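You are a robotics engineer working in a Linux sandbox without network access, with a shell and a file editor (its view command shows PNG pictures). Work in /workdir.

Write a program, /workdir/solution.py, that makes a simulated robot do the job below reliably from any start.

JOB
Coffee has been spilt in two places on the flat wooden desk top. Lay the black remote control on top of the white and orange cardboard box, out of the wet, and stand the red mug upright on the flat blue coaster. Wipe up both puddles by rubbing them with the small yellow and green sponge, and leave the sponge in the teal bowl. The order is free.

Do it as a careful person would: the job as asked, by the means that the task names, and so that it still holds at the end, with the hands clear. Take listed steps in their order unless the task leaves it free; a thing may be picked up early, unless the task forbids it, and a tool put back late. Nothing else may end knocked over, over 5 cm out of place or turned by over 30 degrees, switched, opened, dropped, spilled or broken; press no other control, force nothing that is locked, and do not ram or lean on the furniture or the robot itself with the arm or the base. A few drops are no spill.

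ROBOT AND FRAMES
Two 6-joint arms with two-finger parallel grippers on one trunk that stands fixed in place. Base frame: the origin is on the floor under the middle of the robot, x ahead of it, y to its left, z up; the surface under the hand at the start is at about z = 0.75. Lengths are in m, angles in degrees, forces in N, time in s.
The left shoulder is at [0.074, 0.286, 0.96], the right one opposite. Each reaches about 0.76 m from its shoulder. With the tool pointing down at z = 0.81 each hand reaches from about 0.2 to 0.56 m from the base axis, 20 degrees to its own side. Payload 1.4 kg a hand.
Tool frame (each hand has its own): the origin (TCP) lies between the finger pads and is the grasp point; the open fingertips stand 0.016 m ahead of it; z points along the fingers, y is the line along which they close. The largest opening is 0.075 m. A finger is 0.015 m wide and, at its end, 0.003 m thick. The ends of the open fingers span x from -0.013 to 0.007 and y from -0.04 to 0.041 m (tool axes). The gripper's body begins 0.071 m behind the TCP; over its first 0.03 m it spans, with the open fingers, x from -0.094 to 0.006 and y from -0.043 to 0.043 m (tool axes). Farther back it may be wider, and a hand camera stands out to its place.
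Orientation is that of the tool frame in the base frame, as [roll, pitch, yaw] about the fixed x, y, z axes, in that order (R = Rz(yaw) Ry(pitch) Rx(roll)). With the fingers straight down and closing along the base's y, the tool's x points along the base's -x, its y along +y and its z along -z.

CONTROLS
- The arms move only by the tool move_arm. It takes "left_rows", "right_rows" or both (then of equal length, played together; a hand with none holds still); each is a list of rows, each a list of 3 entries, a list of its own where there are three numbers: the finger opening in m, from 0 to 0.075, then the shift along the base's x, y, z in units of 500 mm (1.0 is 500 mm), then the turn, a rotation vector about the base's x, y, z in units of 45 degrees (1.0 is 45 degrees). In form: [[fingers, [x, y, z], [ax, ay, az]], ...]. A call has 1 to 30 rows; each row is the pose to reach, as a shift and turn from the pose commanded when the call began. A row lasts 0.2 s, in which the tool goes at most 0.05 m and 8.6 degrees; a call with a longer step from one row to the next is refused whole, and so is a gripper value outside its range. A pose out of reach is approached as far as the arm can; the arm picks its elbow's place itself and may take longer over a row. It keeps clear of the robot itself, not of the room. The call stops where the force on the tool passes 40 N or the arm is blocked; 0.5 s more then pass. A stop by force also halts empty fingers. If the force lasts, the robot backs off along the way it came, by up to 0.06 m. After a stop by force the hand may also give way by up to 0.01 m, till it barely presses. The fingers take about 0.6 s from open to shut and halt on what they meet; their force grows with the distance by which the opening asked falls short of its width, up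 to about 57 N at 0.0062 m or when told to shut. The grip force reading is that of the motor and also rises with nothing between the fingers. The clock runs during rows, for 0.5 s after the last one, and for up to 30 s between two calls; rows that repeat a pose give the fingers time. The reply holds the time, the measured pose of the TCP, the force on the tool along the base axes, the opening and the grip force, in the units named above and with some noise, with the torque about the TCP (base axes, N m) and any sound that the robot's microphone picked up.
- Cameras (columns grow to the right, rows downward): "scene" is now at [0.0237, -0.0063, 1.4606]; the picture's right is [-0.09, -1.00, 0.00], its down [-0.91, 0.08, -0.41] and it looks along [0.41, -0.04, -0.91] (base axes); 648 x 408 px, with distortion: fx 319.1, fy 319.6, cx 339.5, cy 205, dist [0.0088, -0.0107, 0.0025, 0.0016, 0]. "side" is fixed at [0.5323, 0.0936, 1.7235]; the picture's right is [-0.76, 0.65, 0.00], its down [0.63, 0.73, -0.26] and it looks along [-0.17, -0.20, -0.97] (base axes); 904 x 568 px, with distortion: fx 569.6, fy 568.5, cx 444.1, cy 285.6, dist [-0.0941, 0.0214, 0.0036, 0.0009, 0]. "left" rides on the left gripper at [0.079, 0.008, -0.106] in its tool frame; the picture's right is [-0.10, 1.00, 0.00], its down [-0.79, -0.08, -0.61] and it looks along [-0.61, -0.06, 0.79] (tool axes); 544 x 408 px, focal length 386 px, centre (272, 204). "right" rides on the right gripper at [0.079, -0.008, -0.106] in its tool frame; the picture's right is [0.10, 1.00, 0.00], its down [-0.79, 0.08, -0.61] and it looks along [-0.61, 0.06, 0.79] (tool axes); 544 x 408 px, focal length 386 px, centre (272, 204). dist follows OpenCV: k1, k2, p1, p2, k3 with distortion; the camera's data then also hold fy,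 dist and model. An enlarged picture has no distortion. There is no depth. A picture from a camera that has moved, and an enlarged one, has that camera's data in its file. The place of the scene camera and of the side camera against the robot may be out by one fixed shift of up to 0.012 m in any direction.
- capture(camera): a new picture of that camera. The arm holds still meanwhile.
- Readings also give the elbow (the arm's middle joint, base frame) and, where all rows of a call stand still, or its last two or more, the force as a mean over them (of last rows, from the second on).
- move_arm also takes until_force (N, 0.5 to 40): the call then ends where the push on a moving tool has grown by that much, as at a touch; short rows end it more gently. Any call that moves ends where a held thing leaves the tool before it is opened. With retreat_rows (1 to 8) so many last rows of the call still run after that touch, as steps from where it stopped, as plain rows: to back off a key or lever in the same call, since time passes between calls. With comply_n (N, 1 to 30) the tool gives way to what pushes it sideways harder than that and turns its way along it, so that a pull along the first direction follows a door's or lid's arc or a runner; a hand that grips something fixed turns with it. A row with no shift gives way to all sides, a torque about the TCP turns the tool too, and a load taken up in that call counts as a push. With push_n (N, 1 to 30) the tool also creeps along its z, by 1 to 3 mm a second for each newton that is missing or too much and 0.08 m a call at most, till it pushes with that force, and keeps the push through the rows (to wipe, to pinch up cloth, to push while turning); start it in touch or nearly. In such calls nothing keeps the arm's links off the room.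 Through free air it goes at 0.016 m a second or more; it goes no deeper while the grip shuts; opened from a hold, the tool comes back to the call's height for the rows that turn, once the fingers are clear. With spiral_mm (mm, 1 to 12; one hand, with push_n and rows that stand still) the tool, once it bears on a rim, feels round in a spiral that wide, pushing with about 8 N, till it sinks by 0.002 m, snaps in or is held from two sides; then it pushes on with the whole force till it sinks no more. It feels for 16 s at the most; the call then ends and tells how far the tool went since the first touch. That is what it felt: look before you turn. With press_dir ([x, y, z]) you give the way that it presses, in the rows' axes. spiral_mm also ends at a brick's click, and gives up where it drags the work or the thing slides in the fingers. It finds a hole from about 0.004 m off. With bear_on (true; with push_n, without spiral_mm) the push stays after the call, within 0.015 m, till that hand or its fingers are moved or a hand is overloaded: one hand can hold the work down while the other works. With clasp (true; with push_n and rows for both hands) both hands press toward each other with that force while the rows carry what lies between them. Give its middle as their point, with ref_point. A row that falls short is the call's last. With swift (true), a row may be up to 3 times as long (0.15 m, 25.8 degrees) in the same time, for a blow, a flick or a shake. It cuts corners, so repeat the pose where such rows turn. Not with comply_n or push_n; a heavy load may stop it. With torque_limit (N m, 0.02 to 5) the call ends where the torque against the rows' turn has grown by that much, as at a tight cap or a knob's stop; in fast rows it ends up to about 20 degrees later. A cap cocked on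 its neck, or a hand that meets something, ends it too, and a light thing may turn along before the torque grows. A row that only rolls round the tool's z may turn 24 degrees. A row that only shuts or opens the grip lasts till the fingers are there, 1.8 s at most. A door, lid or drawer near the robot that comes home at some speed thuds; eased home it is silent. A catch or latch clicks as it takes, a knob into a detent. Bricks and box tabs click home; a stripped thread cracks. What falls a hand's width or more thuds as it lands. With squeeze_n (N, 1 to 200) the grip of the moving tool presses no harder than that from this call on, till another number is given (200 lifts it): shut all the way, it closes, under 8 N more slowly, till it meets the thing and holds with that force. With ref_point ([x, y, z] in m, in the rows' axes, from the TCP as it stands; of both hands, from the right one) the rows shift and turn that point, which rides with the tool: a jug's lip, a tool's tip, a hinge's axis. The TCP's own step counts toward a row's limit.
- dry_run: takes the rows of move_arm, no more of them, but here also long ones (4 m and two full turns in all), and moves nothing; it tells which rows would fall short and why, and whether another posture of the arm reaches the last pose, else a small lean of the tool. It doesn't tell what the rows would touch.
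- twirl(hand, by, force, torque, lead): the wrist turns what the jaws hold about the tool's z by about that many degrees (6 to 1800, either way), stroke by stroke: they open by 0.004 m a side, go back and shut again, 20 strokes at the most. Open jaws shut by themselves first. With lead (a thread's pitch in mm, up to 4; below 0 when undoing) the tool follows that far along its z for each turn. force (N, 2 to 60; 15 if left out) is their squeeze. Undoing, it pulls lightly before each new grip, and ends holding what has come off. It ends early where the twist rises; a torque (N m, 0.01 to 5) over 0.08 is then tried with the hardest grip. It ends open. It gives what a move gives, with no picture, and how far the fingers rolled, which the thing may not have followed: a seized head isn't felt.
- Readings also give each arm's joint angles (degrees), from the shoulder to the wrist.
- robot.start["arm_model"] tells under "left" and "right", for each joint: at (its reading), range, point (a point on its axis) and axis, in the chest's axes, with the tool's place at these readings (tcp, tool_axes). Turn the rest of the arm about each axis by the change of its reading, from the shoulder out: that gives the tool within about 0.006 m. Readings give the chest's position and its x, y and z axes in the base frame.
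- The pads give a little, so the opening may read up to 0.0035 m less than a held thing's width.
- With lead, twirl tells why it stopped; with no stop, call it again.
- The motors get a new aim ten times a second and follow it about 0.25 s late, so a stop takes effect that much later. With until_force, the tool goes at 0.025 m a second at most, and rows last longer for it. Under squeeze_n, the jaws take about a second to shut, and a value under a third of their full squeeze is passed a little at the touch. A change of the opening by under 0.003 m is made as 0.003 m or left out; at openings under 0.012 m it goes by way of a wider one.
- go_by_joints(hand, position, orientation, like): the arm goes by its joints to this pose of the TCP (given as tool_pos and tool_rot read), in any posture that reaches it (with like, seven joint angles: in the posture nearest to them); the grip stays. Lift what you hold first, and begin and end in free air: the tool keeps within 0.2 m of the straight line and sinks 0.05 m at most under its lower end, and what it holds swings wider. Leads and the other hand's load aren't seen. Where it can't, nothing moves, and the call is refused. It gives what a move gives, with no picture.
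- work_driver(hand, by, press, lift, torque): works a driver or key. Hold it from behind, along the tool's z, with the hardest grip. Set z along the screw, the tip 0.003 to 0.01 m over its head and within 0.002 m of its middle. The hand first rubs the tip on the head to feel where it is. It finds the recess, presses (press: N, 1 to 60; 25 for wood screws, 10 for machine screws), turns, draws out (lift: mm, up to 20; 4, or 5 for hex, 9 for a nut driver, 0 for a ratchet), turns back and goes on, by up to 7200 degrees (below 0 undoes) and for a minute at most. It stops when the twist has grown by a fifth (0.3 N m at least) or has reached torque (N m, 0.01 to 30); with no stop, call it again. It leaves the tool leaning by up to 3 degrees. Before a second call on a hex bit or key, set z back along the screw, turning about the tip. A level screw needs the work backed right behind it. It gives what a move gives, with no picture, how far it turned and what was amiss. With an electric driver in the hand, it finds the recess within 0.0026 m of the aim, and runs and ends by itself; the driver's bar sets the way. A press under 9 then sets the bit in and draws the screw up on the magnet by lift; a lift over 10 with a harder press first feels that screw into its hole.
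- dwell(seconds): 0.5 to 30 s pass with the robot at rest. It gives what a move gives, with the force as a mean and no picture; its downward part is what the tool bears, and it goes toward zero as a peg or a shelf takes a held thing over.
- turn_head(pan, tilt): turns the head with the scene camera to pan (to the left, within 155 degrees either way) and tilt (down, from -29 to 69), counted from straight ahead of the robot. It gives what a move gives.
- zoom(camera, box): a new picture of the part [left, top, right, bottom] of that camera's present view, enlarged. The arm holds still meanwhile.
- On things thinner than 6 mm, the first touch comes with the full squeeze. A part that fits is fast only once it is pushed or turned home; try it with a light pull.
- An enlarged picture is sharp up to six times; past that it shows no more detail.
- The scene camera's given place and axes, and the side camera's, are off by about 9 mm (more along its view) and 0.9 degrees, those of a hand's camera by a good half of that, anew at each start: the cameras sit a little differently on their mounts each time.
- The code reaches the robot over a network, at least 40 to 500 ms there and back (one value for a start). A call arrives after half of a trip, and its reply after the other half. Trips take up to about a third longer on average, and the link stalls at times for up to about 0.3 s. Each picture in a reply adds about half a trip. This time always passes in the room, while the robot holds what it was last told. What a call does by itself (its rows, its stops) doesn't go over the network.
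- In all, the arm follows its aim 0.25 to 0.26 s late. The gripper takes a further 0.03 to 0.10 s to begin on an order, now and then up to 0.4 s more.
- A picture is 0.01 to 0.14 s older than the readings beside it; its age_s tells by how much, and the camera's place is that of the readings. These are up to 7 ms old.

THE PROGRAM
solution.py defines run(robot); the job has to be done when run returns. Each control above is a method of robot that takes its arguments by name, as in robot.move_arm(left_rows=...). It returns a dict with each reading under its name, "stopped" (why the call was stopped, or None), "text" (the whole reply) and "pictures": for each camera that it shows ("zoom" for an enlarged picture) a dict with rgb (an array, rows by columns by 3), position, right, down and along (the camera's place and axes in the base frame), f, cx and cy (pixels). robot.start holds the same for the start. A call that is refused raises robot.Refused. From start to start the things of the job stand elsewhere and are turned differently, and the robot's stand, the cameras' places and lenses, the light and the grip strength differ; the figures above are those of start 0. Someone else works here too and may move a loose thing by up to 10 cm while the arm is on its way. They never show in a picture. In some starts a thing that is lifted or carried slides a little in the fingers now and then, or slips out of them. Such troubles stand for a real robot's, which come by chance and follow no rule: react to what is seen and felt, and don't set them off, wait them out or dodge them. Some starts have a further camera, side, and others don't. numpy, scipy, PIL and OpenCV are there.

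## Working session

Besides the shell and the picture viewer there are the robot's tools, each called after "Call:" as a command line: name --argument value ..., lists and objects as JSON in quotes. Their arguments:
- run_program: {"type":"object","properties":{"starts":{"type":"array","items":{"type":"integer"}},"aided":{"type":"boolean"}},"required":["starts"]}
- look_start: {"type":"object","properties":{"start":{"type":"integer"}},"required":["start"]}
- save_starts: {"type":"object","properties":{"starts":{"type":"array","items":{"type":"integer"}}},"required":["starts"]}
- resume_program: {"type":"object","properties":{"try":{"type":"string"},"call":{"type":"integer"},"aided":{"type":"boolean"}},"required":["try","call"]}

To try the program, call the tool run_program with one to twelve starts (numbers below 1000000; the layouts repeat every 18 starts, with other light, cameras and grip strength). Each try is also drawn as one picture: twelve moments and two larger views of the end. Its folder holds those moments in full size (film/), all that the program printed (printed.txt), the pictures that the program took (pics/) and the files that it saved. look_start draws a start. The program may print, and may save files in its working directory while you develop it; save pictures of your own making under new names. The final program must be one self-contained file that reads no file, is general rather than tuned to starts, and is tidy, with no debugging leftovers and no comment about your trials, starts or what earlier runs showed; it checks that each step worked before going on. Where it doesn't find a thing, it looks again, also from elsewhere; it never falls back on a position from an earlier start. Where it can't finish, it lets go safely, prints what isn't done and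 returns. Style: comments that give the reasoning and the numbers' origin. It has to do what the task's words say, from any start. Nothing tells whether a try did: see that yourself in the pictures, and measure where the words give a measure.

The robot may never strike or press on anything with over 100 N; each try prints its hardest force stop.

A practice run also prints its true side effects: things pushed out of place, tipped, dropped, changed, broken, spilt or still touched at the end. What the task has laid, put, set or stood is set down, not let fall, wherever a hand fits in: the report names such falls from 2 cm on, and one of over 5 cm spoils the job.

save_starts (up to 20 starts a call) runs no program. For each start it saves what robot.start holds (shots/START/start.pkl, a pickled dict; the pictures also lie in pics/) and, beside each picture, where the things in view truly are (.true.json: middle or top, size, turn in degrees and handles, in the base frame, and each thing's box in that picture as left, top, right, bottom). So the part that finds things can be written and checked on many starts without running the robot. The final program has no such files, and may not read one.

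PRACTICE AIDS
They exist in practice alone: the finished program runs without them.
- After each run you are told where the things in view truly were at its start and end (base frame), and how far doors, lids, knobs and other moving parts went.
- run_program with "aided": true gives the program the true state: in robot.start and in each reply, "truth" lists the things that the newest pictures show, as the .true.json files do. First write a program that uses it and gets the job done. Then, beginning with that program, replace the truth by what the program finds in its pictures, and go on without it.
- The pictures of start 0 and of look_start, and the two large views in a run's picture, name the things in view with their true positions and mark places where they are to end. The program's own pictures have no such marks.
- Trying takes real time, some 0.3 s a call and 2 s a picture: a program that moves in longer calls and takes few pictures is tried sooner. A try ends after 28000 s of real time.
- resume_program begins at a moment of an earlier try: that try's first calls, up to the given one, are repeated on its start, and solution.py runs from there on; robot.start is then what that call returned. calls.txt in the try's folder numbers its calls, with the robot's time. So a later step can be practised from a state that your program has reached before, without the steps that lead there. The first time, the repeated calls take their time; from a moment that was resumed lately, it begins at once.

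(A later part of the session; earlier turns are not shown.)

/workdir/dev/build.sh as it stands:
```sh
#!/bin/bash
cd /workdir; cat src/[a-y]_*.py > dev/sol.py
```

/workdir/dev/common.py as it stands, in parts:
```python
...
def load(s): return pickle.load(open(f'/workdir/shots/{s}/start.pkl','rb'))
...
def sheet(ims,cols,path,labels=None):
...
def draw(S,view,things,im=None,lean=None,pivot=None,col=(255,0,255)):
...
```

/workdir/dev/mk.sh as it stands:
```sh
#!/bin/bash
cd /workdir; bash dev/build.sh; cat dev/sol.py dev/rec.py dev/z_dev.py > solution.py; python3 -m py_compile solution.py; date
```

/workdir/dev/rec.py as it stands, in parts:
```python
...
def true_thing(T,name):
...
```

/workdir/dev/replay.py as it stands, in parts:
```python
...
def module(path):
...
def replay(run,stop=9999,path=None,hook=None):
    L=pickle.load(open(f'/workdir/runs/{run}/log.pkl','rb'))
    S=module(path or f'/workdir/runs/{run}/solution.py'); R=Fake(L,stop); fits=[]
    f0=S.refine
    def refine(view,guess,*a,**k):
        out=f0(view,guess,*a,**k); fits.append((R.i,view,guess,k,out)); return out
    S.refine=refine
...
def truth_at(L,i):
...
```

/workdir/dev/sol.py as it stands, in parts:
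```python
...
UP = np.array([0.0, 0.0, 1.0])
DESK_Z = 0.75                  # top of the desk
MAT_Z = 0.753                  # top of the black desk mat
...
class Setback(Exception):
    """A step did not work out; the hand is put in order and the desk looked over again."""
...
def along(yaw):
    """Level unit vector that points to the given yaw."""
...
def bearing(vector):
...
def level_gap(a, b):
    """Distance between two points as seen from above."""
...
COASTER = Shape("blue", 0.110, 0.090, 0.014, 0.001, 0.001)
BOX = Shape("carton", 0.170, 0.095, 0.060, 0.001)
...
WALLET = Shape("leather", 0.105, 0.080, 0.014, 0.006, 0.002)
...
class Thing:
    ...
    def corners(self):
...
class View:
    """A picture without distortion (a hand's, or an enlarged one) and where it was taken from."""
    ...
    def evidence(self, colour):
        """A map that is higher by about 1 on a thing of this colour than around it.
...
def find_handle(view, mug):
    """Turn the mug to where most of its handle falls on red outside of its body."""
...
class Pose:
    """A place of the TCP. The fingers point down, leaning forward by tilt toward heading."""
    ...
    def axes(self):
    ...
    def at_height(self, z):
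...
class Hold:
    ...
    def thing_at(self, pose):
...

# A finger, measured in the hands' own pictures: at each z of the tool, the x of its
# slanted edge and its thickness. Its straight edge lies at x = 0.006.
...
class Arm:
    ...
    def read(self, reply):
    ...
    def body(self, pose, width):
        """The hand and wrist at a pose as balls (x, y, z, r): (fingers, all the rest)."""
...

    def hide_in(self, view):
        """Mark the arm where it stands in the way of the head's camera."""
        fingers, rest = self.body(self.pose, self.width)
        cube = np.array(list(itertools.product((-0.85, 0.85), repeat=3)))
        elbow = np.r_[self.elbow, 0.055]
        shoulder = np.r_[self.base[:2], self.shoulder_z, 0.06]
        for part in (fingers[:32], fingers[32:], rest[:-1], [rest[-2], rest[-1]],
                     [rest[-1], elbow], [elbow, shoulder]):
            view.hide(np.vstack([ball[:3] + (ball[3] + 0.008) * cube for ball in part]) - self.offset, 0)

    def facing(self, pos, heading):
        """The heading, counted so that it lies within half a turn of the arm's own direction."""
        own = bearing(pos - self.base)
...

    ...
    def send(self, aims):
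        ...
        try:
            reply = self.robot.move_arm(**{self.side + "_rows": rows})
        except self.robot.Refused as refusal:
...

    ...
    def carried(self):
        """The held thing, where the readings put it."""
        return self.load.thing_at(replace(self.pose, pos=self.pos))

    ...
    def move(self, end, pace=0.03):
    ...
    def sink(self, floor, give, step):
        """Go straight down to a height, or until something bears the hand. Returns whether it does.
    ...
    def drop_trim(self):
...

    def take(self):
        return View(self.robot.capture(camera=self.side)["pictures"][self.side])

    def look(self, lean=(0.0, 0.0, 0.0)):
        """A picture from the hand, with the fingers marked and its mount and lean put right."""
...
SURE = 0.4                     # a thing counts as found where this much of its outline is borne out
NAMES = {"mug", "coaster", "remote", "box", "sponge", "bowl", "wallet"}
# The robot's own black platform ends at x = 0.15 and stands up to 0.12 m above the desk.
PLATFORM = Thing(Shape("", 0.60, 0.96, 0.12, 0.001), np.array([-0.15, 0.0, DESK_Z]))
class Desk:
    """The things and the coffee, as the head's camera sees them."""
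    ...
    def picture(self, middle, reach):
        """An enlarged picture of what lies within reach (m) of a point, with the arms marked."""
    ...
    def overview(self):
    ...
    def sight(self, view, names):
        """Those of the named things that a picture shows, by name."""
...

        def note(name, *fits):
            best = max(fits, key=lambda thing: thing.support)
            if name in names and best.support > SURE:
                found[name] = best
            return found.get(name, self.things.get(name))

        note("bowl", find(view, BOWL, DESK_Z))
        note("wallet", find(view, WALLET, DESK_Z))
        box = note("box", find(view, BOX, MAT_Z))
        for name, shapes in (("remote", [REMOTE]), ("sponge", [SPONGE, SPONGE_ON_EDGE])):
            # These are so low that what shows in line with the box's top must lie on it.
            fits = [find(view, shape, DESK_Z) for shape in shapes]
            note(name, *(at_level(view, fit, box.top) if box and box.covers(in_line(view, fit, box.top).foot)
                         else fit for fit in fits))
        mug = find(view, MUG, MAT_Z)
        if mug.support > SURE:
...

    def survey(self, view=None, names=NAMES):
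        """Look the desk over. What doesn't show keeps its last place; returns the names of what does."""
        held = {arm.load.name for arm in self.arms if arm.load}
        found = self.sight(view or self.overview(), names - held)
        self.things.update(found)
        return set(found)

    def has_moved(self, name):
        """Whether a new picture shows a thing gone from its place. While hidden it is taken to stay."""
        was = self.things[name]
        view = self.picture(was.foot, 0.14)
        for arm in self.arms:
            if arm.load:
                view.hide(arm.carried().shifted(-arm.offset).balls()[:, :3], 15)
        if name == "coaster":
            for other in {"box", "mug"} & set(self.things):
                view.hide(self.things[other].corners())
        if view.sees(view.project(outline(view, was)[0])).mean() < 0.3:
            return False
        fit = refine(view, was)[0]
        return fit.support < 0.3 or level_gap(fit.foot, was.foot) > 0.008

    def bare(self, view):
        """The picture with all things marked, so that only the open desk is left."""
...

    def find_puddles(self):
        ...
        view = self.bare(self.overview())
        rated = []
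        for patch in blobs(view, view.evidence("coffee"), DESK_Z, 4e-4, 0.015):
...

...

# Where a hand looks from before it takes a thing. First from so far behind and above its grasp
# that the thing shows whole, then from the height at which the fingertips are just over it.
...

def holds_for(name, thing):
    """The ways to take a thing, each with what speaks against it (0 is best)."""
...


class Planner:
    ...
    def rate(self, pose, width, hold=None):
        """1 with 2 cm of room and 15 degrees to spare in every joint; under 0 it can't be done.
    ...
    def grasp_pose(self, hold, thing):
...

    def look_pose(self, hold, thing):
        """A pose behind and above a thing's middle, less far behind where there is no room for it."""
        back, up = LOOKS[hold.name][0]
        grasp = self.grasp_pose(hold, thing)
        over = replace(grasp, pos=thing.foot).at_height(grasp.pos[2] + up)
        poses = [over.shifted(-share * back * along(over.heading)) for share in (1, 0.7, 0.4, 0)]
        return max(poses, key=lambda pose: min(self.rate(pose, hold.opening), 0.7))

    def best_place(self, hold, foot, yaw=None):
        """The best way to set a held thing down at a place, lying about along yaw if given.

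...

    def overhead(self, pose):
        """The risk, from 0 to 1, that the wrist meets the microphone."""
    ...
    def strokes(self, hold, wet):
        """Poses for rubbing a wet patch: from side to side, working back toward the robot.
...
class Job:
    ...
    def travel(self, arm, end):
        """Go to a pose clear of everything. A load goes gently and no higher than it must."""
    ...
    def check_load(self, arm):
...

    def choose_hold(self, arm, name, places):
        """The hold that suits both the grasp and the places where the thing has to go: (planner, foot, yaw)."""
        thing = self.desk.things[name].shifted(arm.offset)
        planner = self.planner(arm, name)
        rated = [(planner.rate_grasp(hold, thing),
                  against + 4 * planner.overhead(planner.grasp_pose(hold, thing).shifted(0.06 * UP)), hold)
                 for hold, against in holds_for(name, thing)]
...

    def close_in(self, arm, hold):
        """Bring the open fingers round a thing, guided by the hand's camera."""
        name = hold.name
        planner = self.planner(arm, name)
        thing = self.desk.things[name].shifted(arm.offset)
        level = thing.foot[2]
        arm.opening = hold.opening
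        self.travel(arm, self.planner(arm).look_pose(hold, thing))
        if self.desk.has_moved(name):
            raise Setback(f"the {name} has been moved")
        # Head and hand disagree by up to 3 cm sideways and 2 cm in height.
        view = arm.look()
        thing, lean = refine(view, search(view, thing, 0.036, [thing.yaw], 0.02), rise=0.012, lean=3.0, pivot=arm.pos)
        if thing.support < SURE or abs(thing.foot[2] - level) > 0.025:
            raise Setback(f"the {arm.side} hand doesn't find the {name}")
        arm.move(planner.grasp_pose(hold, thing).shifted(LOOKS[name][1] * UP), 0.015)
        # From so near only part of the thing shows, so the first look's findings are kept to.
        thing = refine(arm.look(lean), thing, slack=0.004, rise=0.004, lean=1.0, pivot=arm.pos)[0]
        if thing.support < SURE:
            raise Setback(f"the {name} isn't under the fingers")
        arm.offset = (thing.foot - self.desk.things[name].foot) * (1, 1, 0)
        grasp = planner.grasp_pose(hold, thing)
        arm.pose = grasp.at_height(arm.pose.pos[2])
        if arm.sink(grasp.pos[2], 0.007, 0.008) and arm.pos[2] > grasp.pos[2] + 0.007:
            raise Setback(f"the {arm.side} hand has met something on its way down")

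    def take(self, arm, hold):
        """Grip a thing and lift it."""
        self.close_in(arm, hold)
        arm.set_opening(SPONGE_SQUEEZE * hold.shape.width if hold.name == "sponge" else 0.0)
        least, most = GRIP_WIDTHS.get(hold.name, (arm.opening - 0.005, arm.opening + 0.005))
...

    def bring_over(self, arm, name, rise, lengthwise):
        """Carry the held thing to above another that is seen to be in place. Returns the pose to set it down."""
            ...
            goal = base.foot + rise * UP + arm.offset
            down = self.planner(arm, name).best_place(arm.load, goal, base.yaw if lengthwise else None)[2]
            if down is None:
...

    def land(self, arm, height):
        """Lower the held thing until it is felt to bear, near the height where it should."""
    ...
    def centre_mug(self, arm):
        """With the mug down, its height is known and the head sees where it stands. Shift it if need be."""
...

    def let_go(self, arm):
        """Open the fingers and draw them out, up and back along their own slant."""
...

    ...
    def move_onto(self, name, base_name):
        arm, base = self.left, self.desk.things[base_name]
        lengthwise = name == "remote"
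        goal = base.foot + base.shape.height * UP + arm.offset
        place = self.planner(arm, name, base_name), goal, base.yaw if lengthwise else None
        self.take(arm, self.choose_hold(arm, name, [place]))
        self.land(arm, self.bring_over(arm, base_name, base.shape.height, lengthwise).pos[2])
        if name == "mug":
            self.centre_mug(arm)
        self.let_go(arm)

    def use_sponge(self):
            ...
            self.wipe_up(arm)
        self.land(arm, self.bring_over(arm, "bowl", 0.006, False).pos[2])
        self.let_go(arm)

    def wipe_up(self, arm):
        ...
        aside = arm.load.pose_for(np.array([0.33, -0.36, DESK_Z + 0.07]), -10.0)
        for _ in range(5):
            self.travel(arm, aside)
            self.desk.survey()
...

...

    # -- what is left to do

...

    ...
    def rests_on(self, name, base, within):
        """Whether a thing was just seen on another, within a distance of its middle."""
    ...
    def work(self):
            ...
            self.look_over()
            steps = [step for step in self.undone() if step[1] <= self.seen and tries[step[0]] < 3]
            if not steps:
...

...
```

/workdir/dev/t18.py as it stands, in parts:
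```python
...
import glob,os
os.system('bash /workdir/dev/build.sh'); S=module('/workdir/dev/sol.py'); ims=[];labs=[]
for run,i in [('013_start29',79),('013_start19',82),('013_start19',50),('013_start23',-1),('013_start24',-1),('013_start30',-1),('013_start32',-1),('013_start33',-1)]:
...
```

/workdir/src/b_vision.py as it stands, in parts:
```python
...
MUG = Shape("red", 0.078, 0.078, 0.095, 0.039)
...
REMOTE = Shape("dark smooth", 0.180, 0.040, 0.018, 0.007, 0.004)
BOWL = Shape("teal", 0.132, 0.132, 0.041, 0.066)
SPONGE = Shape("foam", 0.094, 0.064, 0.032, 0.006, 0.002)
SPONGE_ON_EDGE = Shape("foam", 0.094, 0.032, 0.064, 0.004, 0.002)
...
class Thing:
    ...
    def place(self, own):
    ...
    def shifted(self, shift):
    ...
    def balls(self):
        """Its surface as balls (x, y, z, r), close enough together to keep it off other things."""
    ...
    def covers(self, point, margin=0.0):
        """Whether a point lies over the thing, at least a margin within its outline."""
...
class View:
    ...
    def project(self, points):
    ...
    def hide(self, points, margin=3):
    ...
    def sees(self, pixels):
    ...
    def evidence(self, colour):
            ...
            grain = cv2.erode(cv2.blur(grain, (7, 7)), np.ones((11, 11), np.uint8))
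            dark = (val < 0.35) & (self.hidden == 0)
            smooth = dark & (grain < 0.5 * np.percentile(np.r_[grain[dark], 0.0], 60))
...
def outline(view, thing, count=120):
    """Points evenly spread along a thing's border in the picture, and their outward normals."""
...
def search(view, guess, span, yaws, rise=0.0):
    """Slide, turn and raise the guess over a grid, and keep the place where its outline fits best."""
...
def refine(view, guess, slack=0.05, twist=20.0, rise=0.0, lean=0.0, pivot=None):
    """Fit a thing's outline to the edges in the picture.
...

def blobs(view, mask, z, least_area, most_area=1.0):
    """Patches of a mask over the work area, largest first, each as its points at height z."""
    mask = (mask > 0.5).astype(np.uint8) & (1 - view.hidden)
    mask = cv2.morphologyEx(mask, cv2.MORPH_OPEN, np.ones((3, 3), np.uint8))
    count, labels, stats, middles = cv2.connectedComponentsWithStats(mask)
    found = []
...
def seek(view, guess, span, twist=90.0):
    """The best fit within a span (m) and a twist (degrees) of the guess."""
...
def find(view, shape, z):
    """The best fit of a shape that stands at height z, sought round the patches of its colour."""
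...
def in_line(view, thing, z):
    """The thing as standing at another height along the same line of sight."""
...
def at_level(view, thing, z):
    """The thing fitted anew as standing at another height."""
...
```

View /workdir/dev/a.png

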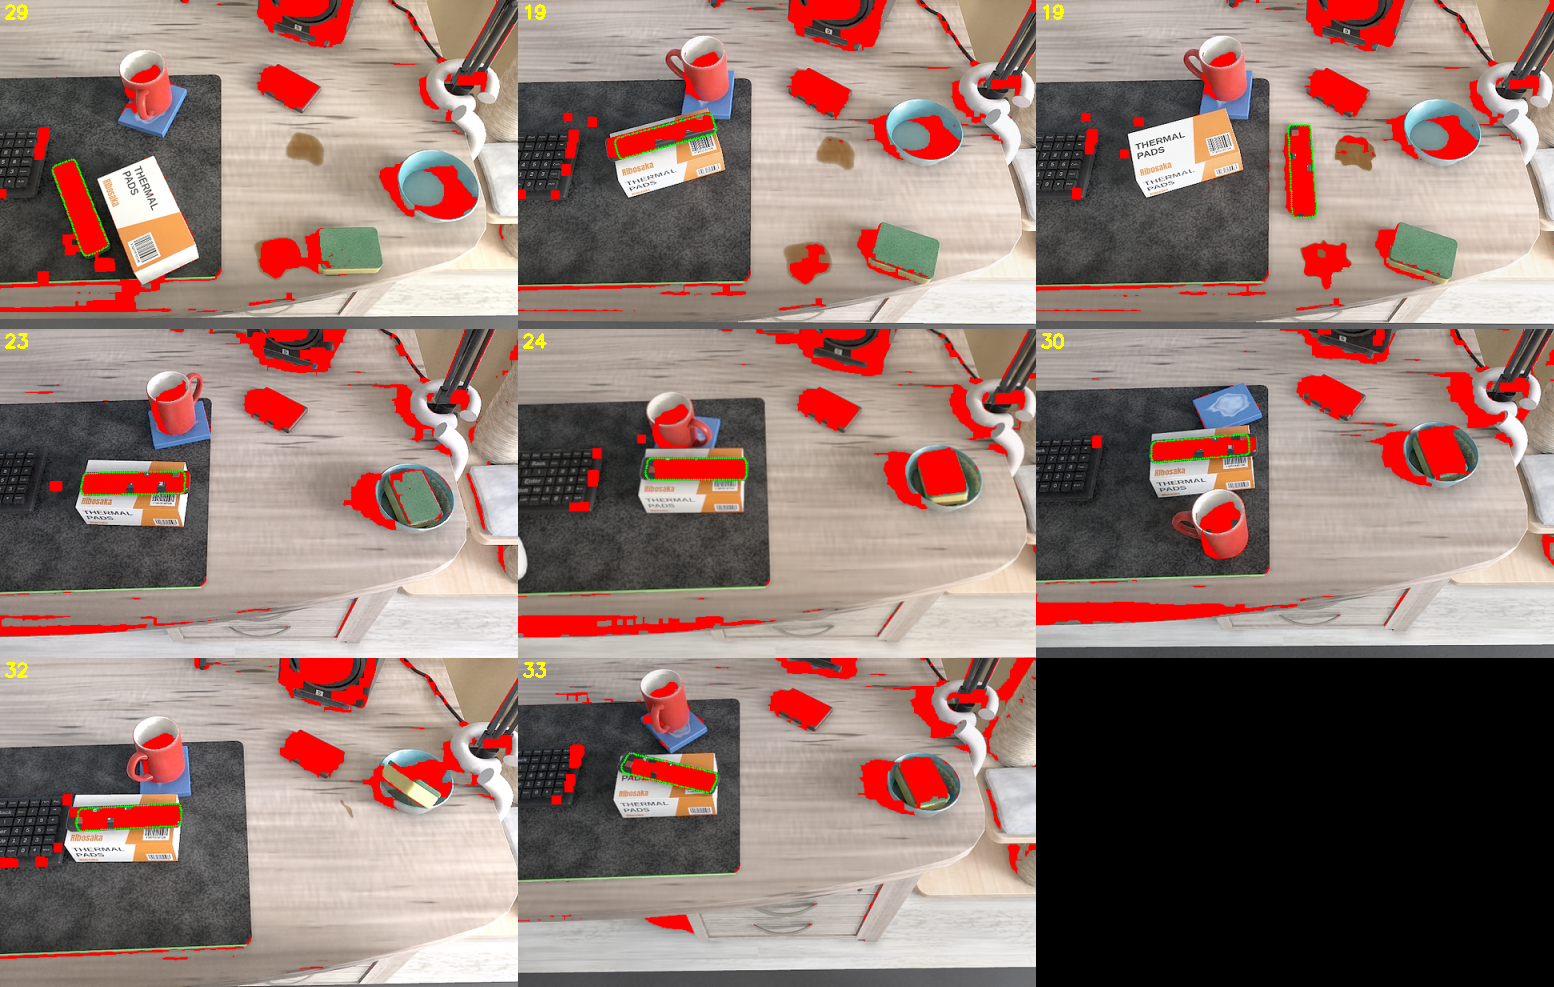

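```bash
cd /workdir; cat > dev/edit.py <<'E'
def sub(path,old,new,count=1):
    path='/workdir/src/'+path
    s=open(path).read(); assert s.count(old)>=1,(path,old); open(path,'w').write(s.replace(old,new,count))
def between(path,start,end,new):
    path='/workdir/src/'+path
    s=open(path).read(); a=s.index(start); b=s.index(end,a) if end else len(s); open(path,'w').write(s[:a]+new+s[b:])
E
cd dev; python - <<'E'
from edit import *
sub('b_vision.py','dark = (val < 0.35) & (self.hidden == 0)','dark = (val < 0.35) & (sat < 0.35) & (self.hidden == 0)')
between('c_arm.py','    def hide_in(self, view):','    def facing(','''    def hide_in(self, view):
        """Mark the arm, and what it holds, where they stand in the way of the head's camera."""
        fingers, rest = self.body(self.pose, self.width)
        hand, camera, (centre, front, wrist) = rest[:4], rest[4:8], rest[8:]
        elbow = np.r_[self.elbow, 0.055]
        shoulder = np.r_[self.base[:2], self.shoulder_z, 0.06]
        ring = np.array([along(yaw) for yaw in range(0, 360, 30)]) @ view.axes.T
        for part in (fingers[:32], fingers[32:], camera, [*hand, centre, front],
                     [front, wrist], [wrist, elbow], [elbow, shoulder]):
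            view.hide(np.vstack([ball[:3] + (ball[3] + 0.008) * ring for ball in part]) - self.offset, 0)

''')
sub('c_arm.py','''        """Mark the arm, and what it holds, where they stand in the way of the head's camera."""''','''        """Mark the arm where it stands in the way of the head's camera."""''')
sub('c_arm.py','''        """The held thing, where the readings put it."""
        return self.load.thing_at(replace(self.pose, pos=self.pos))''','''        """The held thing, where the head should see it by the readings."""
        return self.load.thing_at(replace(self.pose, pos=self.pos - self.offset))''')
between('d_desk.py','        def note(name, *fits):','        note("bowl"','''        def note(name, *fits):
            best = max(fits, key=lambda thing: thing.support)
            if name in self.things:
                # Partly hidden, a thing can fit wrongly; so it stays where it was while that is borne out.
                kept = refine(view, self.things[name], slack=0.0, twist=0.0)[0]
                best = kept if kept.support > min(0.65, best.support - 0.1) else best
            # Much on the desk is dark, so more is asked of the remote.
            if name in names and best.support > SURE + 0.2 * (name == "remote"):
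                found[name] = best
            return found.get(name, self.things.get(name))

''')
between('d_desk.py','    def survey(self','    def bare(','''    def survey(self, view=None, names=NAMES):
        """Look the desk over. What doesn't show keeps its last place; returns the names of what does."""
        view = view or self.overview()
        for arm in self.arms:
            if arm.load:
                view.hide(arm.carried().balls()[:, :3], 6)
                names = names - {arm.load.name}
        found = self.sight(view, names)
        self.things.update(found)
        return set(found)

    def has_changed(self, name):
        """Whether a new survey shows something moved, or the named thing gone from its place."""
        before, view = dict(self.things), self.overview()
        seen = self.survey(view)
        if name not in seen and view.sees(view.project(outline(view, before[name])[0])).mean() > 0.6:
            return True
        return any(level_gap(before[other].foot, self.things[other].foot) > 0.012 for other in seen & set(before))

''')
between('e_plan.py','# Where a hand looks from before','def holds_for','''# A hand first looks at a thing from where its middle lies here in the tool's axes: it then shows
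# whole, between the picture's edge and the fingertips. The second look is from just over the grasp.
LOOK_AT = np.array([-0.035, 0.0, 0.13])
NEAR_LOOK = 0.038              # the fingertips are then still 13 mm above the thing


''')
between('e_plan.py','    def look_pose(','    def best_place(','''    def look_pose(self, hold, thing):
        """A pose that looks at a thing from as steeply above as reach and room allow."""
        heading = self.grasp_pose(hold, thing).heading
        poses = [Pose(thing.foot + thing.shape.height / 2 * UP, heading, tilt) for tilt in (10, 20, 30, 40)]
        return max((pose.shifted(-pose.axes @ LOOK_AT) for pose in poses),
                   key=lambda pose: min(self.rate(pose, hold.opening), 0.7) - 10 * self.overhead(pose) - pose.tilt / 500)

''')
J='f_job.py'
between(J,'    def choose_hold(','        rated = [','''    def choose_hold(self, arm, name, places):
        """The hold that suits both the grasp and the places where the thing has to go: (planner, foot, yaw)."""
        thing = self.desk.things[name].shifted(arm.offset)
        # The open fingers fit into the bowl beside the sponge.
        planner = self.planner(arm, name, "bowl" if self.rests_on(name, "bowl", 0.05) else None)
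''')
between(J,'    def close_in(','    def take(','''    def close_in(self, arm, hold):
        """Bring the open fingers round a thing, guided by the hand's camera."""
        name = hold.name
        planner = self.planner(arm)
        thing = self.desk.things[name].shifted(arm.offset)
        level = self.desk.things[name].foot[2]
        arm.opening = hold.opening
        self.travel(arm, planner.look_pose(hold, thing))
        if self.desk.has_changed(name):
            raise Setback("something has been moved")
        # Head and hand disagree by up to 3 cm sideways and 2 cm in height.
        view = arm.look()
        thing = search(view, thing, 0.036, [thing.yaw], 0.02)
        thing, lean = refine(view, thing, rise=0.012, lean=3.0, pivot=arm.pos)
        if thing.support < SURE or abs(thing.foot[2] - level) > 0.03:
            raise Setback(f"the {arm.side} hand doesn't find the {name}")
        arm.move(planner.grasp_pose(hold, thing).shifted(NEAR_LOOK * UP), 0.015)
        # From so near only part of the thing shows, so the first look's findings are kept to within 1 cm.
        view = arm.look(lean)
        thing = search(view, thing, 0.008, [thing.yaw], 0.008)
        thing = refine(view, thing, slack=0.005, twist=5.0, rise=0.005, lean=1.5, pivot=arm.pos)[0]
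        if thing.support < SURE:
            raise Setback(f"the {name} isn't under the fingers")
        arm.offset = thing.foot - self.desk.things[name].foot
        grasp = planner.grasp_pose(hold, thing)
        arm.pose = grasp.at_height(arm.pose.pos[2])
        if arm.sink(grasp.pos[2], 0.007, 0.008) and arm.pos[2] > grasp.pos[2] + 0.007:
            raise Setback(f"the {arm.side} hand has met something on its way down")

''')
between(J,'    def bring_over(','    def let_go(','''    def sight_load(self, arm, z):
        """Once the held thing bears on a level, the head sees exactly where it is. Put the offset right by that.

        Returns the correction.
        """
        carried = arm.carried()
        guess = replace(carried, foot=np.r_[carried.foot[:2], z])
        fit = seek(self.desk.picture(guess.foot + 0.03 * UP, 0.14), guess, 0.028, 0.0)
        correction = (guess.foot - fit.foot) * (fit.support > SURE)
        arm.offset = arm.offset + correction
        return correction

    def set_on(self, arm, name, rise):
        """Set the held thing down on another, so high above that one's foot, and let go once it sits right."""
        desk, shape = self.desk, arm.load.shape
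        desk.survey()
        for attempt in range(5):
            base = desk.things[name]
            goal = base.foot + rise * UP
            down = self.planner(arm, name).best_place(arm.load, goal + arm.offset,
                                                      base.yaw if shape is REMOTE else None)[2]
            if down is None:
                raise Setback(f"the {name} is out of reach")
            hover = down.shifted((base.top - goal[2] + 0.04) * UP)
            self.travel(arm, hover)
            if desk.has_changed(name):
                continue
            # The lag has to grow by more than the thing's weight: 4 N for the mug, 1 N for the others.
            bears = arm.sink(down.pos[2] - 0.03, 0.011 if shape is MUG else 0.006, 0.005)
            self.check_load(arm)
            if bears and not desk.has_changed(name):
                if shape is MUG:
                    self.sight_load(arm, goal[2])
                # The coaster is only 16 mm wider than the mug's foot.
                if shape is not MUG or level_gap(arm.carried().foot, goal) < 0.007 + 0.002 * attempt:
                    return self.let_go(arm)
            arm.move(arm.pose.at_height(hover.pos[2]), 0.015)
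        raise Setback(f"the {arm.load.name} doesn't come to sit on the {name}")

''')
sub(J,'arm.carried().shifted(-arm.offset)','arm.carried()')
sub(J,'''        self.land(arm, self.bring_over(arm, base_name, base.shape.height, lengthwise).pos[2])
        if name == "mug":
            self.centre_mug(arm)
        self.let_go(arm)
''','''        if name == "mug":      # under its weight the hand reaches this much farther out than it reads
            arm.offset = arm.offset - 0.006 * along(bearing(goal - arm.base))
        self.set_on(arm, base_name, base.shape.height)
''')
sub(J,'''        lengthwise = name == "remote"
''','')
sub(J,'base.yaw if lengthwise else None','base.yaw if name == "remote" else None')
sub(J,'''        self.land(arm, self.bring_over(arm, "bowl", 0.006, False).pos[2])
        self.let_go(arm)
''','''        self.set_on(arm, "bowl", SPONGE_IN_BOWL)
''')
between(J,'        for _ in range(5):\n            self.travel(arm, aside)','    # -- what is left','''        for rounds_left in range(6, -1, -1):
            self.travel(arm, aside)
            self.desk.survey()
            patches = [patch for patch in map(self.desk.still_wet, self.desk.puddles) if len(patch)]
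            self.dry = not patches and len(self.desk.puddles) == 2
            if not patches or not rounds_left:
                return
            self.has_rubbed = True
            # The farthest comes last: from there the offset holds best for the bowl.
            for patch in sorted(patches, key=lambda patch: patch[:, 0].mean()):
                self.rub(arm, patch + arm.offset)

    def rub(self, arm, wet):
        poses = self.planner(arm).strokes(arm.load, wet)
        level = poses[0].pos[2]
        self.travel(arm, poses[0].shifted(0.035 * UP))
        arm.drop_trim()
        arm.sink(level - 0.02, 0.004, 0.004)
        level = arm.pose.pos[2]
        correction = self.sight_load(arm, DESK_Z)
        for pose in poses:
            arm.move(pose.shifted(correction).at_height(level), 0.016)
            self.check_load(arm)
            if level_gap(arm.pos, arm.pose.pos) > 0.028:   # it sticks: press less
                level += 0.003
        arm.move(replace(arm.pose, pos=arm.pos + 0.04 * UP), 0.015)

''')
sub('d_desk.py','''# The robot's own black''','''SPONGE_IN_BOWL = 0.012         # the bowl's curved wall keeps the sponge this high above the desk
# The robot's own black''')
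sub('d_desk.py','''        note("bowl", find(view, BOWL, DESK_Z))''','''        bowl = note("bowl", find(view, BOWL, DESK_Z))''')
between('d_desk.py','        for name, shapes in (("remote"','        mug = find(','''        bases = [(base, base.top if base is box else DESK_Z + SPONGE_IN_BOWL) for base in (box, bowl) if base]

        def on_its_base(fit):
            """Remote and sponge are so low that what shows in line with box or bowl must lie there."""
            return next((at_level(view, fit, z) for base, z in bases if base.covers(in_line(view, fit, z).foot)), fit)

        note("remote", on_its_base(find(view, REMOTE, DESK_Z)))
        note("sponge", *(on_its_base(find(view, shape, DESK_Z)) for shape in (SPONGE, SPONGE_ON_EDGE)))
''')
sub(J,'tries[step[0]] < 3','tries[step[0]] < 4')
E
bash build.sh; grep -n "has_moved\|LOOKS\|\.land(" sol.py
```

```text
(no output)
```

```bash
cd /workdir/dev; python - <<'E'
from edit import *
between('d_desk.py','    def sight(self','    def survey(','''    def sight(self, view):
        """The things that a picture shows, by name."""
        found = {}

        def note(name, *fits):
            best = max(fits, key=lambda thing: thing.support)
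            if name in self.things:
                # Partly hidden, a thing can fit wrongly; so it stays where it was while that is borne out.
                kept = refine(view, self.things[name], slack=0.0, twist=0.0)[0]
                best = kept if kept.support > min(0.65, best.support - 0.1) else best
            if best.support > SURE + 0.2 * (name == "remote"):     # much else on the desk is dark
                found[name] = best
            return found.get(name, self.things.get(name))

        def lies_on(fit, base, z):
            return base and base.covers(in_line(view, fit, z).foot)

        def placed(fit):
            """Remote and sponge are so low that what shows in line with box or bowl must lie there."""
            for base, z in ((box, MAT_Z + BOX.height), (bowl, DESK_Z + SPONGE_IN_BOWL)):
                if lies_on(fit, base, z):
                    return at_level(view, fit, z)
            return fit

        box, bowl = note("box", find(view, BOX, MAT_Z)), note("bowl", find(view, BOWL, DESK_Z))
        note("wallet", find(view, WALLET, DESK_Z))
        note("remote", placed(find(view, REMOTE, DESK_Z)))
        note("sponge", *(placed(find(view, shape, DESK_Z)) for shape in (SPONGE, SPONGE_ON_EDGE)))
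        mug = refine(view, find_handle(view, find(view, MUG, MAT_Z)))[0]
        mug = note("mug", mug, placed(mug))                        # it may also stand behind the box
        for name in {"mug", "box"} & set(found):
            view.hide(found[name].corners())
        coaster = note("coaster", find(view, COASTER, MAT_Z))
        if "mug" in found and lies_on(mug, coaster, MAT_Z + COASTER.height) and mug.foot[2] < coaster.top:
            found["mug"] = in_line(view, mug, coaster.top)
        return found

''')
between('d_desk.py','        for arm in self.arms:\n            if arm.load:\n                view.hide(arm.carried','    def has_changed','''        for arm in self.arms:
            if arm.load:
                view.hide(arm.carried().balls()[:, :3], 6)
                names = names - {arm.load.name}
        found = {name: thing for name, thing in self.sight(view).items() if name in names}
        self.things.update(found)
        return set(found)

''')
E
bash build.sh; cat > t19.py <<'E'
"""new survey on the logged overviews"""
from replay import *
import glob,time
for run in sys.argv[1:]:
    S0,L,job,_=replay(run,9); nearer=job.desk.nearer
    S=module('/workdir/dev/sol.py'); D=S.Desk.__new__(S.Desk); D.things={}; D.arms=[]
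    z=[i for i,e in enumerate(L) if e[0]=='zoom']; box=L[z[0]][1]['box']; base=None; t0=time.time(); n=0
    for i in z[1:]:
        if L[i][1]['box']!=box: continue
        prev=[e for e in L[:i] if e[0]=='move_arm'][-1][2]
        if min(prev['left_tool_pos'][2],prev['right_tool_pos'][2])<.95: continue
        v=S.View(L[i][2]['pictures']['zoom']); v.pos=v.pos+nearer*job.desk.whole.axes[:,2]; v.hide(S.PLATFORM.corners()+(.025,0,0))
        seen=D.survey(v); T=truth_at(L,i); n+=1
        err={k:(D.things[k].foot-true_thing(S,T,k).foot) for k in D.things if k!='wallet'}
        if base is None: base=np.median(list(err.values()),axis=0)*(1,1,0)
        bad={k:((e-base)*1000).round().astype(int).tolist() for k,e in err.items() if np.linalg.norm(e-base)>.011}
        low={k:round(D.things[k].support,2) for k in seen if D.things[k].support<.66}
        if bad or low or len(seen)<7: print(run,i,'miss',S.NAMES-seen,'bad',bad,'low',low)
    print(run,n,'%.1fs each'%((time.time()-t0)/n),flush=True)
E
(python t19.py 013_start{19,20,23,24,25,26} > /tmp/a.txt 2>&1 &) ; python t19.py 013_start{28,29,30,31,32,33}; sleep 20; cat /tmp/a.txt
```

```text
013_start28 10 miss set() bad {} low {'wallet': np.float64(0.64)}
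013_start28 11 miss set() bad {} low {'wallet': np.float64(0.64)}
013_start28 45 miss set() bad {} low {'wallet': np.float64(0.65)}
013_start28 78 miss set() bad {} low {'wallet': np.float64(0.65)}
013_start28 106 miss set() bad {} low {'wallet': np.float64(0.65)}
013_start28 193 miss set() bad {} low {'wallet': np.float64(0.64), 'sponge': np.float64(0.62)}
013_start28 6 2.1s each
013_start29 10 miss set() bad {} low {'wallet': np.float64(0.62)}
013_start29 11 miss set() bad {} low {'wallet': np.float64(0.64)}
013_start29 45 miss set() bad {} low {'wallet': np.float64(0.64)}
013_start29 79 miss set() bad {} low {'wallet': np.float64(0.64)}
013_start29 80 miss set() bad {} low {'wallet': np.float64(0.64)}
013_start29 81 miss set() bad {} low {'wallet': np.float64(0.64)}
013_start29 156 miss set() bad {} low {'wallet': np.float64(0.64), 'sponge': np.float64(0.59), 'bowl': np.float64(0.51)}
013_start29 7 1.9s each
013_start30 7 2.1s each
013_start31 10 miss set() bad {} low {'wallet': np.float64(0.65)}
013_start31 11 miss set() bad {} low {'wallet': np.float64(0.65)}
013_start31 57 miss set() bad {} low {'wallet': np.float64(0.65)}
013_start31 93 miss set() bad {} low {'wallet': np.float64(0.65)}
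013_start31 172 miss set() bad {} low {'wallet': np.float64(0.65), 'sponge': np.float64(0.54), 'bowl': np.float64(0.64)}
013_start31 5 2.2s each
013_start32 10 miss set() bad {} low {'wallet': np.float64(0.66), 'mug': np.float64(0.54)}
013_start32 11 miss set() bad {} low {'wallet': np.float64(0.66), 'mug': np.float64(0.58)}
013_start32 53 miss set() bad {} low {'wallet': np.float64(0.66)}
013_start32 88 miss set() bad {} low {'wallet': np.float64(0.66)}
013_start32 256 miss set() bad {'sponge': [-304, 470, -36]} low {'wallet': np.float64(0.65), 'sponge': np.float64(0.55)}
013_start32 257 miss set() bad {'sponge': [-304, 470, -36]} low {'wallet': np.float64(0.64), 'sponge': np.float64(0.52)}
013_start32 258 miss set() bad {'sponge': [-304, 470, -36]} low {'wallet': np.float64(0.62), 'sponge': np.float64(0.52)}
013_start32 7 2.1s each
013_start33 10 miss set() bad {} low {'wallet': np.float64(0.66)}
013_start33 11 miss set() bad {} low {'wallet': np.float64(0.66)}
013_start33 46 miss set() bad {} low {'wallet': np.float64(0.66)}
013_start33 76 miss set() bad {} low {'wallet': np.float64(0.66)}
013_start33 169 miss set() bad {} low {'wallet': np.float64(0.66)}
013_start33 5 2.2s each
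013_start19 163 miss set() bad {} low {'bowl': np.float64(0.62), 'sponge': np.float64(0.63)}
013_start19 8 1.9s each
013_start20 10 miss set() bad {} low {'mug': np.float64(0.62)}
013_start20 11 miss set() bad {} low {'mug': np.float64(0.63)}
013_start20 85 miss set() bad {} low {'wallet': np.float64(0.66)}
013_start20 204 miss set() bad {} low {'sponge': np.float64(0.66)}
013_start20 6 1.9s each
013_start23 10 miss set() bad {} low {'wallet': np.float64(0.66)}
013_start23 11 miss set() bad {} low {'wallet': np.float64(0.66)}
013_start23 42 miss set() bad {} low {'wallet': np.float64(0.66), 'mug': np.float64(0.65)}
013_start23 80 miss set() bad {} low {'wallet': np.float64(0.66)}
013_start23 164 miss set() bad {} low {'wallet': np.float64(0.66)}
013_start23 5 2.0s each
013_start24 10 miss set() bad {} low {'wallet': np.float64(0.63), 'mug': np.float64(0.57)}
013_start24 11 miss set() bad {} low {'wallet': np.float64(0.63), 'mug': np.float64(0.57)}
013_start24 44 miss set() bad {} low {'wallet': np.float64(0.63), 'coaster': np.float64(0.65)}
013_start24 80 miss set() bad {} low {'wallet': np.float64(0.64), 'coaster': np.float64(0.48)}
013_start24 117 miss set() bad {} low {'wallet': np.float64(0.65), 'box': np.float64(0.62), 'coaster': np.float64(0.45)}
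013_start24 154 miss set() bad {} low {'wallet': np.float64(0.65), 'box': np.float64(0.59), 'mug': np.float64(0.66)}
013_start24 240 miss set() bad {} low {'bowl': np.float64(0.45), 'wallet': np.float64(0.64), 'sponge': np.float64(0.6), 'box': np.float64(0.58), 'mug': np.float64(0.64)}
013_start24 7 2.3s each
013_start25 10 miss set() bad {} low {'wallet': np.float64(0.66), 'mug': np.float64(0.55)}
013_start25 11 miss set() bad {} low {'wallet': np.float64(0.66), 'mug': np.float64(0.54)}
013_start25 45 miss set() bad {} low {'wallet': np.float64(0.65)}
013_start25 79 miss set() bad {} low {'wallet': np.float64(0.66)}
013_start25 181 miss set() bad {'sponge': [-273, 472, -12]} low {'wallet': np.float64(0.66), 'sponge': np.float64(0.61)}
013_start25 5 2.2s each
013_start26 10 miss set() bad {} low {'wallet': np.float64(0.48), 'mug': np.float64(0.62)}
013_start26 11 miss set() bad {} low {'wallet': np.float64(0.48), 'mug': np.float64(0.61)}
013_start26 41 miss set() bad {} low {'wallet': np.float64(0.48)}
013_start26 76 miss set() bad {} low {'wallet': np.float64(0.48)}
013_start26 154 miss set() bad {} low {'wallet': np.float64(0.48), 'sponge': np.float64(0.6)}
013_start26 5 2.3s each
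```

```bash
cd /workdir/dev; python - <<'E'
from edit import *
sub('b_vision.py','''def blobs(view, mask, z, least_area, most_area=1.0):
    """Patches of a mask over the work area, largest first, each as its points at height z."""''','''def blobs(view, mask, z, least_area, most_area=1.0):
    """Patches of a mask over the work area, largest first, each as its points at height z.

    What is under 5 px wide is left out, such as the mat's green hem.
    """''')
sub('b_vision.py','cv2.MORPH_OPEN, np.ones((3, 3), np.uint8))','cv2.MORPH_OPEN, np.ones((5, 5), np.uint8))')
E
bash build.sh; python t19.py 013_start{25,32} | grep -v "bad {}"; python t10.py 2>&1 | tail -22; bash mk.sh
```

```text
013_start25 181 miss set() bad {'sponge': [-273, 472, -12]} low {'wallet': np.float64(0.66), 'sponge': np.float64(0.61)}
013_start25 5 2.0s each
013_start32 256 miss set() bad {'sponge': [-303, 449, -36]} low {'wallet': np.float64(0.65), 'sponge': np.float64(0.53)}
013_start32 257 miss set() bad {'sponge': [-303, 449, -36]} low {'wallet': np.float64(0.64), 'sponge': np.float64(0.52)}
013_start32 258 miss set() bad {'sponge': [-303, 449, -36]} low {'wallet': np.float64(0.62), 'sponge': np.float64(0.52)}
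013_start32 7 2.2s each
Traceback (most recent call last):
  File "/workdir/dev/t10.py", line 34, in <module>
    t=time.time(); out,info,log=sim(setup(s),s,len(sys.argv)==2); print(f'{s:2d}',out,*info,f'{time.time()-t:.0f}s')
                                ~~~^^^^^^^^^^^^^^^^^^^^^^^^^^^^^
  File "/workdir/dev/t10.py", line 25, in sim
    job.move_onto(n,b); job.clear_away(arm)
    ~~~~~~~~~~~~~^^^^^
  File "/workdir/dev/sol.py", line 1287, in move_onto
    self.take(arm, self.choose_hold(arm, name, [place]))
                   ~~~~~~~~~~~~~~~~^^^^^^^^^^^^^^^^^^^^
  File "/workdir/dev/sol.py", line 1139, in choose_hold
    planner = self.planner(arm, name, "bowl" if self.rests_on(name, "bowl", 0.05) else None)
                                                ~~~~~~~~~~~~~^^^^^^^^^^^^^^^^^^^^
  File "/workdir/dev/sol.py", line 1362, in rests_on
    return (name in self.seen and base in things and level_gap(things[name].foot, things[base].foot) < within
                    ^^^^^^^^^
AttributeError: 'Job' object has no attribute 'seen'
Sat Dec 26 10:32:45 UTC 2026
```

```bash
cd /workdir/dev; cat t10.py; cat > t20.py <<'E'
from replay import *
S=module('/workdir/dev/sol.py'); ims=[]
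for run,i in [('013_start25',181),('013_start32',256),('013_start24',240)]:
    L=pickle.load(open(f'/workdir/runs/{run}/log.pkl','rb'))
    v=S.View(L[i][2]['pictures']['zoom']); v.hide(S.PLATFORM.corners()+(.025,0,0)); im=(255*(v.rgb/255.)**.6).astype(np.uint8); im2=im.copy(); im2[v.evidence('foam')>0]=(255,0,0); im2[v.evidence('teal')>0]=(0,0,255)
    ts=[S.find(v,s,.75) for s in (S.SPONGE,S.SPONGE_ON_EDGE)]; print([(t.foot,t.support) for t in ts]); ims+= [draw(S,v,ts,im,col=(0,255,0)),im2]
sheet(ims,2,'a.png')
E
python t20.py
```

```text
"""kinematic run of the left arm's two steps on the true layouts: gaps to the microphone, joint margins"""
import sys,time; from common import *; from replay import module; import mic as MIC
S=module('/workdir/dev/sol.py')
def setup(s):
    st=load(s); T=truth(s)
    class R: start=st
    job=S.Job.__new__(S.Job); job.left,job.right=job.arms=[S.Arm(R,x) for x in('left','right')]
    class D: things={n:true_thing(S,T,n) for n in('mug','coaster','box','remote','bowl','sponge')}
    job.desk=D; D.has_moved=staticmethod(lambda n:False); return job
def sim(job,s,verbose=False):
    arm=job.left; M=MIC.mic(s); log=[]; phase=['']
    def play(poses):
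        for p in poses:
            pos=arm.drawn_in(p.pos,p.axes); log.append((phase[0],MIC.gap(MIC.balls(arm,pos,p.axes),M),arm.posture(p)[0],p))
        arm.pose=poses[-1]; arm.pos=arm.pose.pos; arm.axes=arm.pose.axes
    arm.play=play; job.check_load=lambda a:None; arm.play([job.parked(arm)]); info=[]
    def take(a,hold):
        t=job.desk.things[hold.name]; pl=job.planner(a,hold.name); a.width=hold.opening
        phase[0]=hold.name[0]+'-to'; job.travel(a,job.planner(a).look_pose(hold,t)); a.move(pl.grasp_pose(hold,t))
        a.load=hold; job.desk.things.pop(hold.name); a.width=0.008 if hold.name=='mug' else .04; a.move(a.pose.shifted(.045*S.UP)); phase[0]=hold.name[0]+'-carry'
        info.append(f't{hold.tilt} s{np.sign(hold.foot[1]):.0f} h{a.pose.heading:.0f}')
    def land(a,z): a.move(a.pose.at_height(z)); info.append(f'>h{a.pose.heading:.0f}'); phase[0]=a.load.name[0]+'-back'; a.width=a.load.opening
    job.take=take; job.land=land; job.centre_mug=lambda a:None; arm.holds=lambda:False
    for n,b in(('mug','coaster'),('remote','box')):
        job.move_onto(n,b); job.clear_away(arm)
    out=''
    for ph in dict.fromkeys(l[0] for l in log if l[0]):
        l=[x for x in log if x[0]==ph]; out+=f' {ph} {min(x[1] for x in l)*1000:4.0f}/{min(x[2] for x in l):2.0f}/{len(l):2d}'
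    if verbose:
        for x in log: print(x[0],round(x[1]*1000),round(x[2]),x[3].pos.round(3),round(x[3].heading),round(x[3].tilt))
    return out,info,log
if __name__=='__main__':
  for s in map(int,sys.argv[1:]) if sys.argv[1:] else range(18):
    t=time.time(); out,info,log=sim(setup(s),s,len(sys.argv)==2); print(f'{s:2d}',out,*info,f'{time.time()-t:.0f}s')
[(array([ 0.465 , -0.2488,  0.75  ]), np.float64(0.6333333333333333)), (array([0.2051, 0.1719, 0.75  ]), np.float64(0.49206349206349204))]
[(array([0.2   , 0.1719, 0.75  ]), np.float64(0.543859649122807)), (array([0.2088, 0.1231, 0.75  ]), np.float64(0.4696969696969697))]
[(array([ 0.4826, -0.3098,  0.75  ]), np.float64(0.6)), (array([ 0.4562, -0.3074,  0.75  ]), np.float64(0.4166666666666667))]
```

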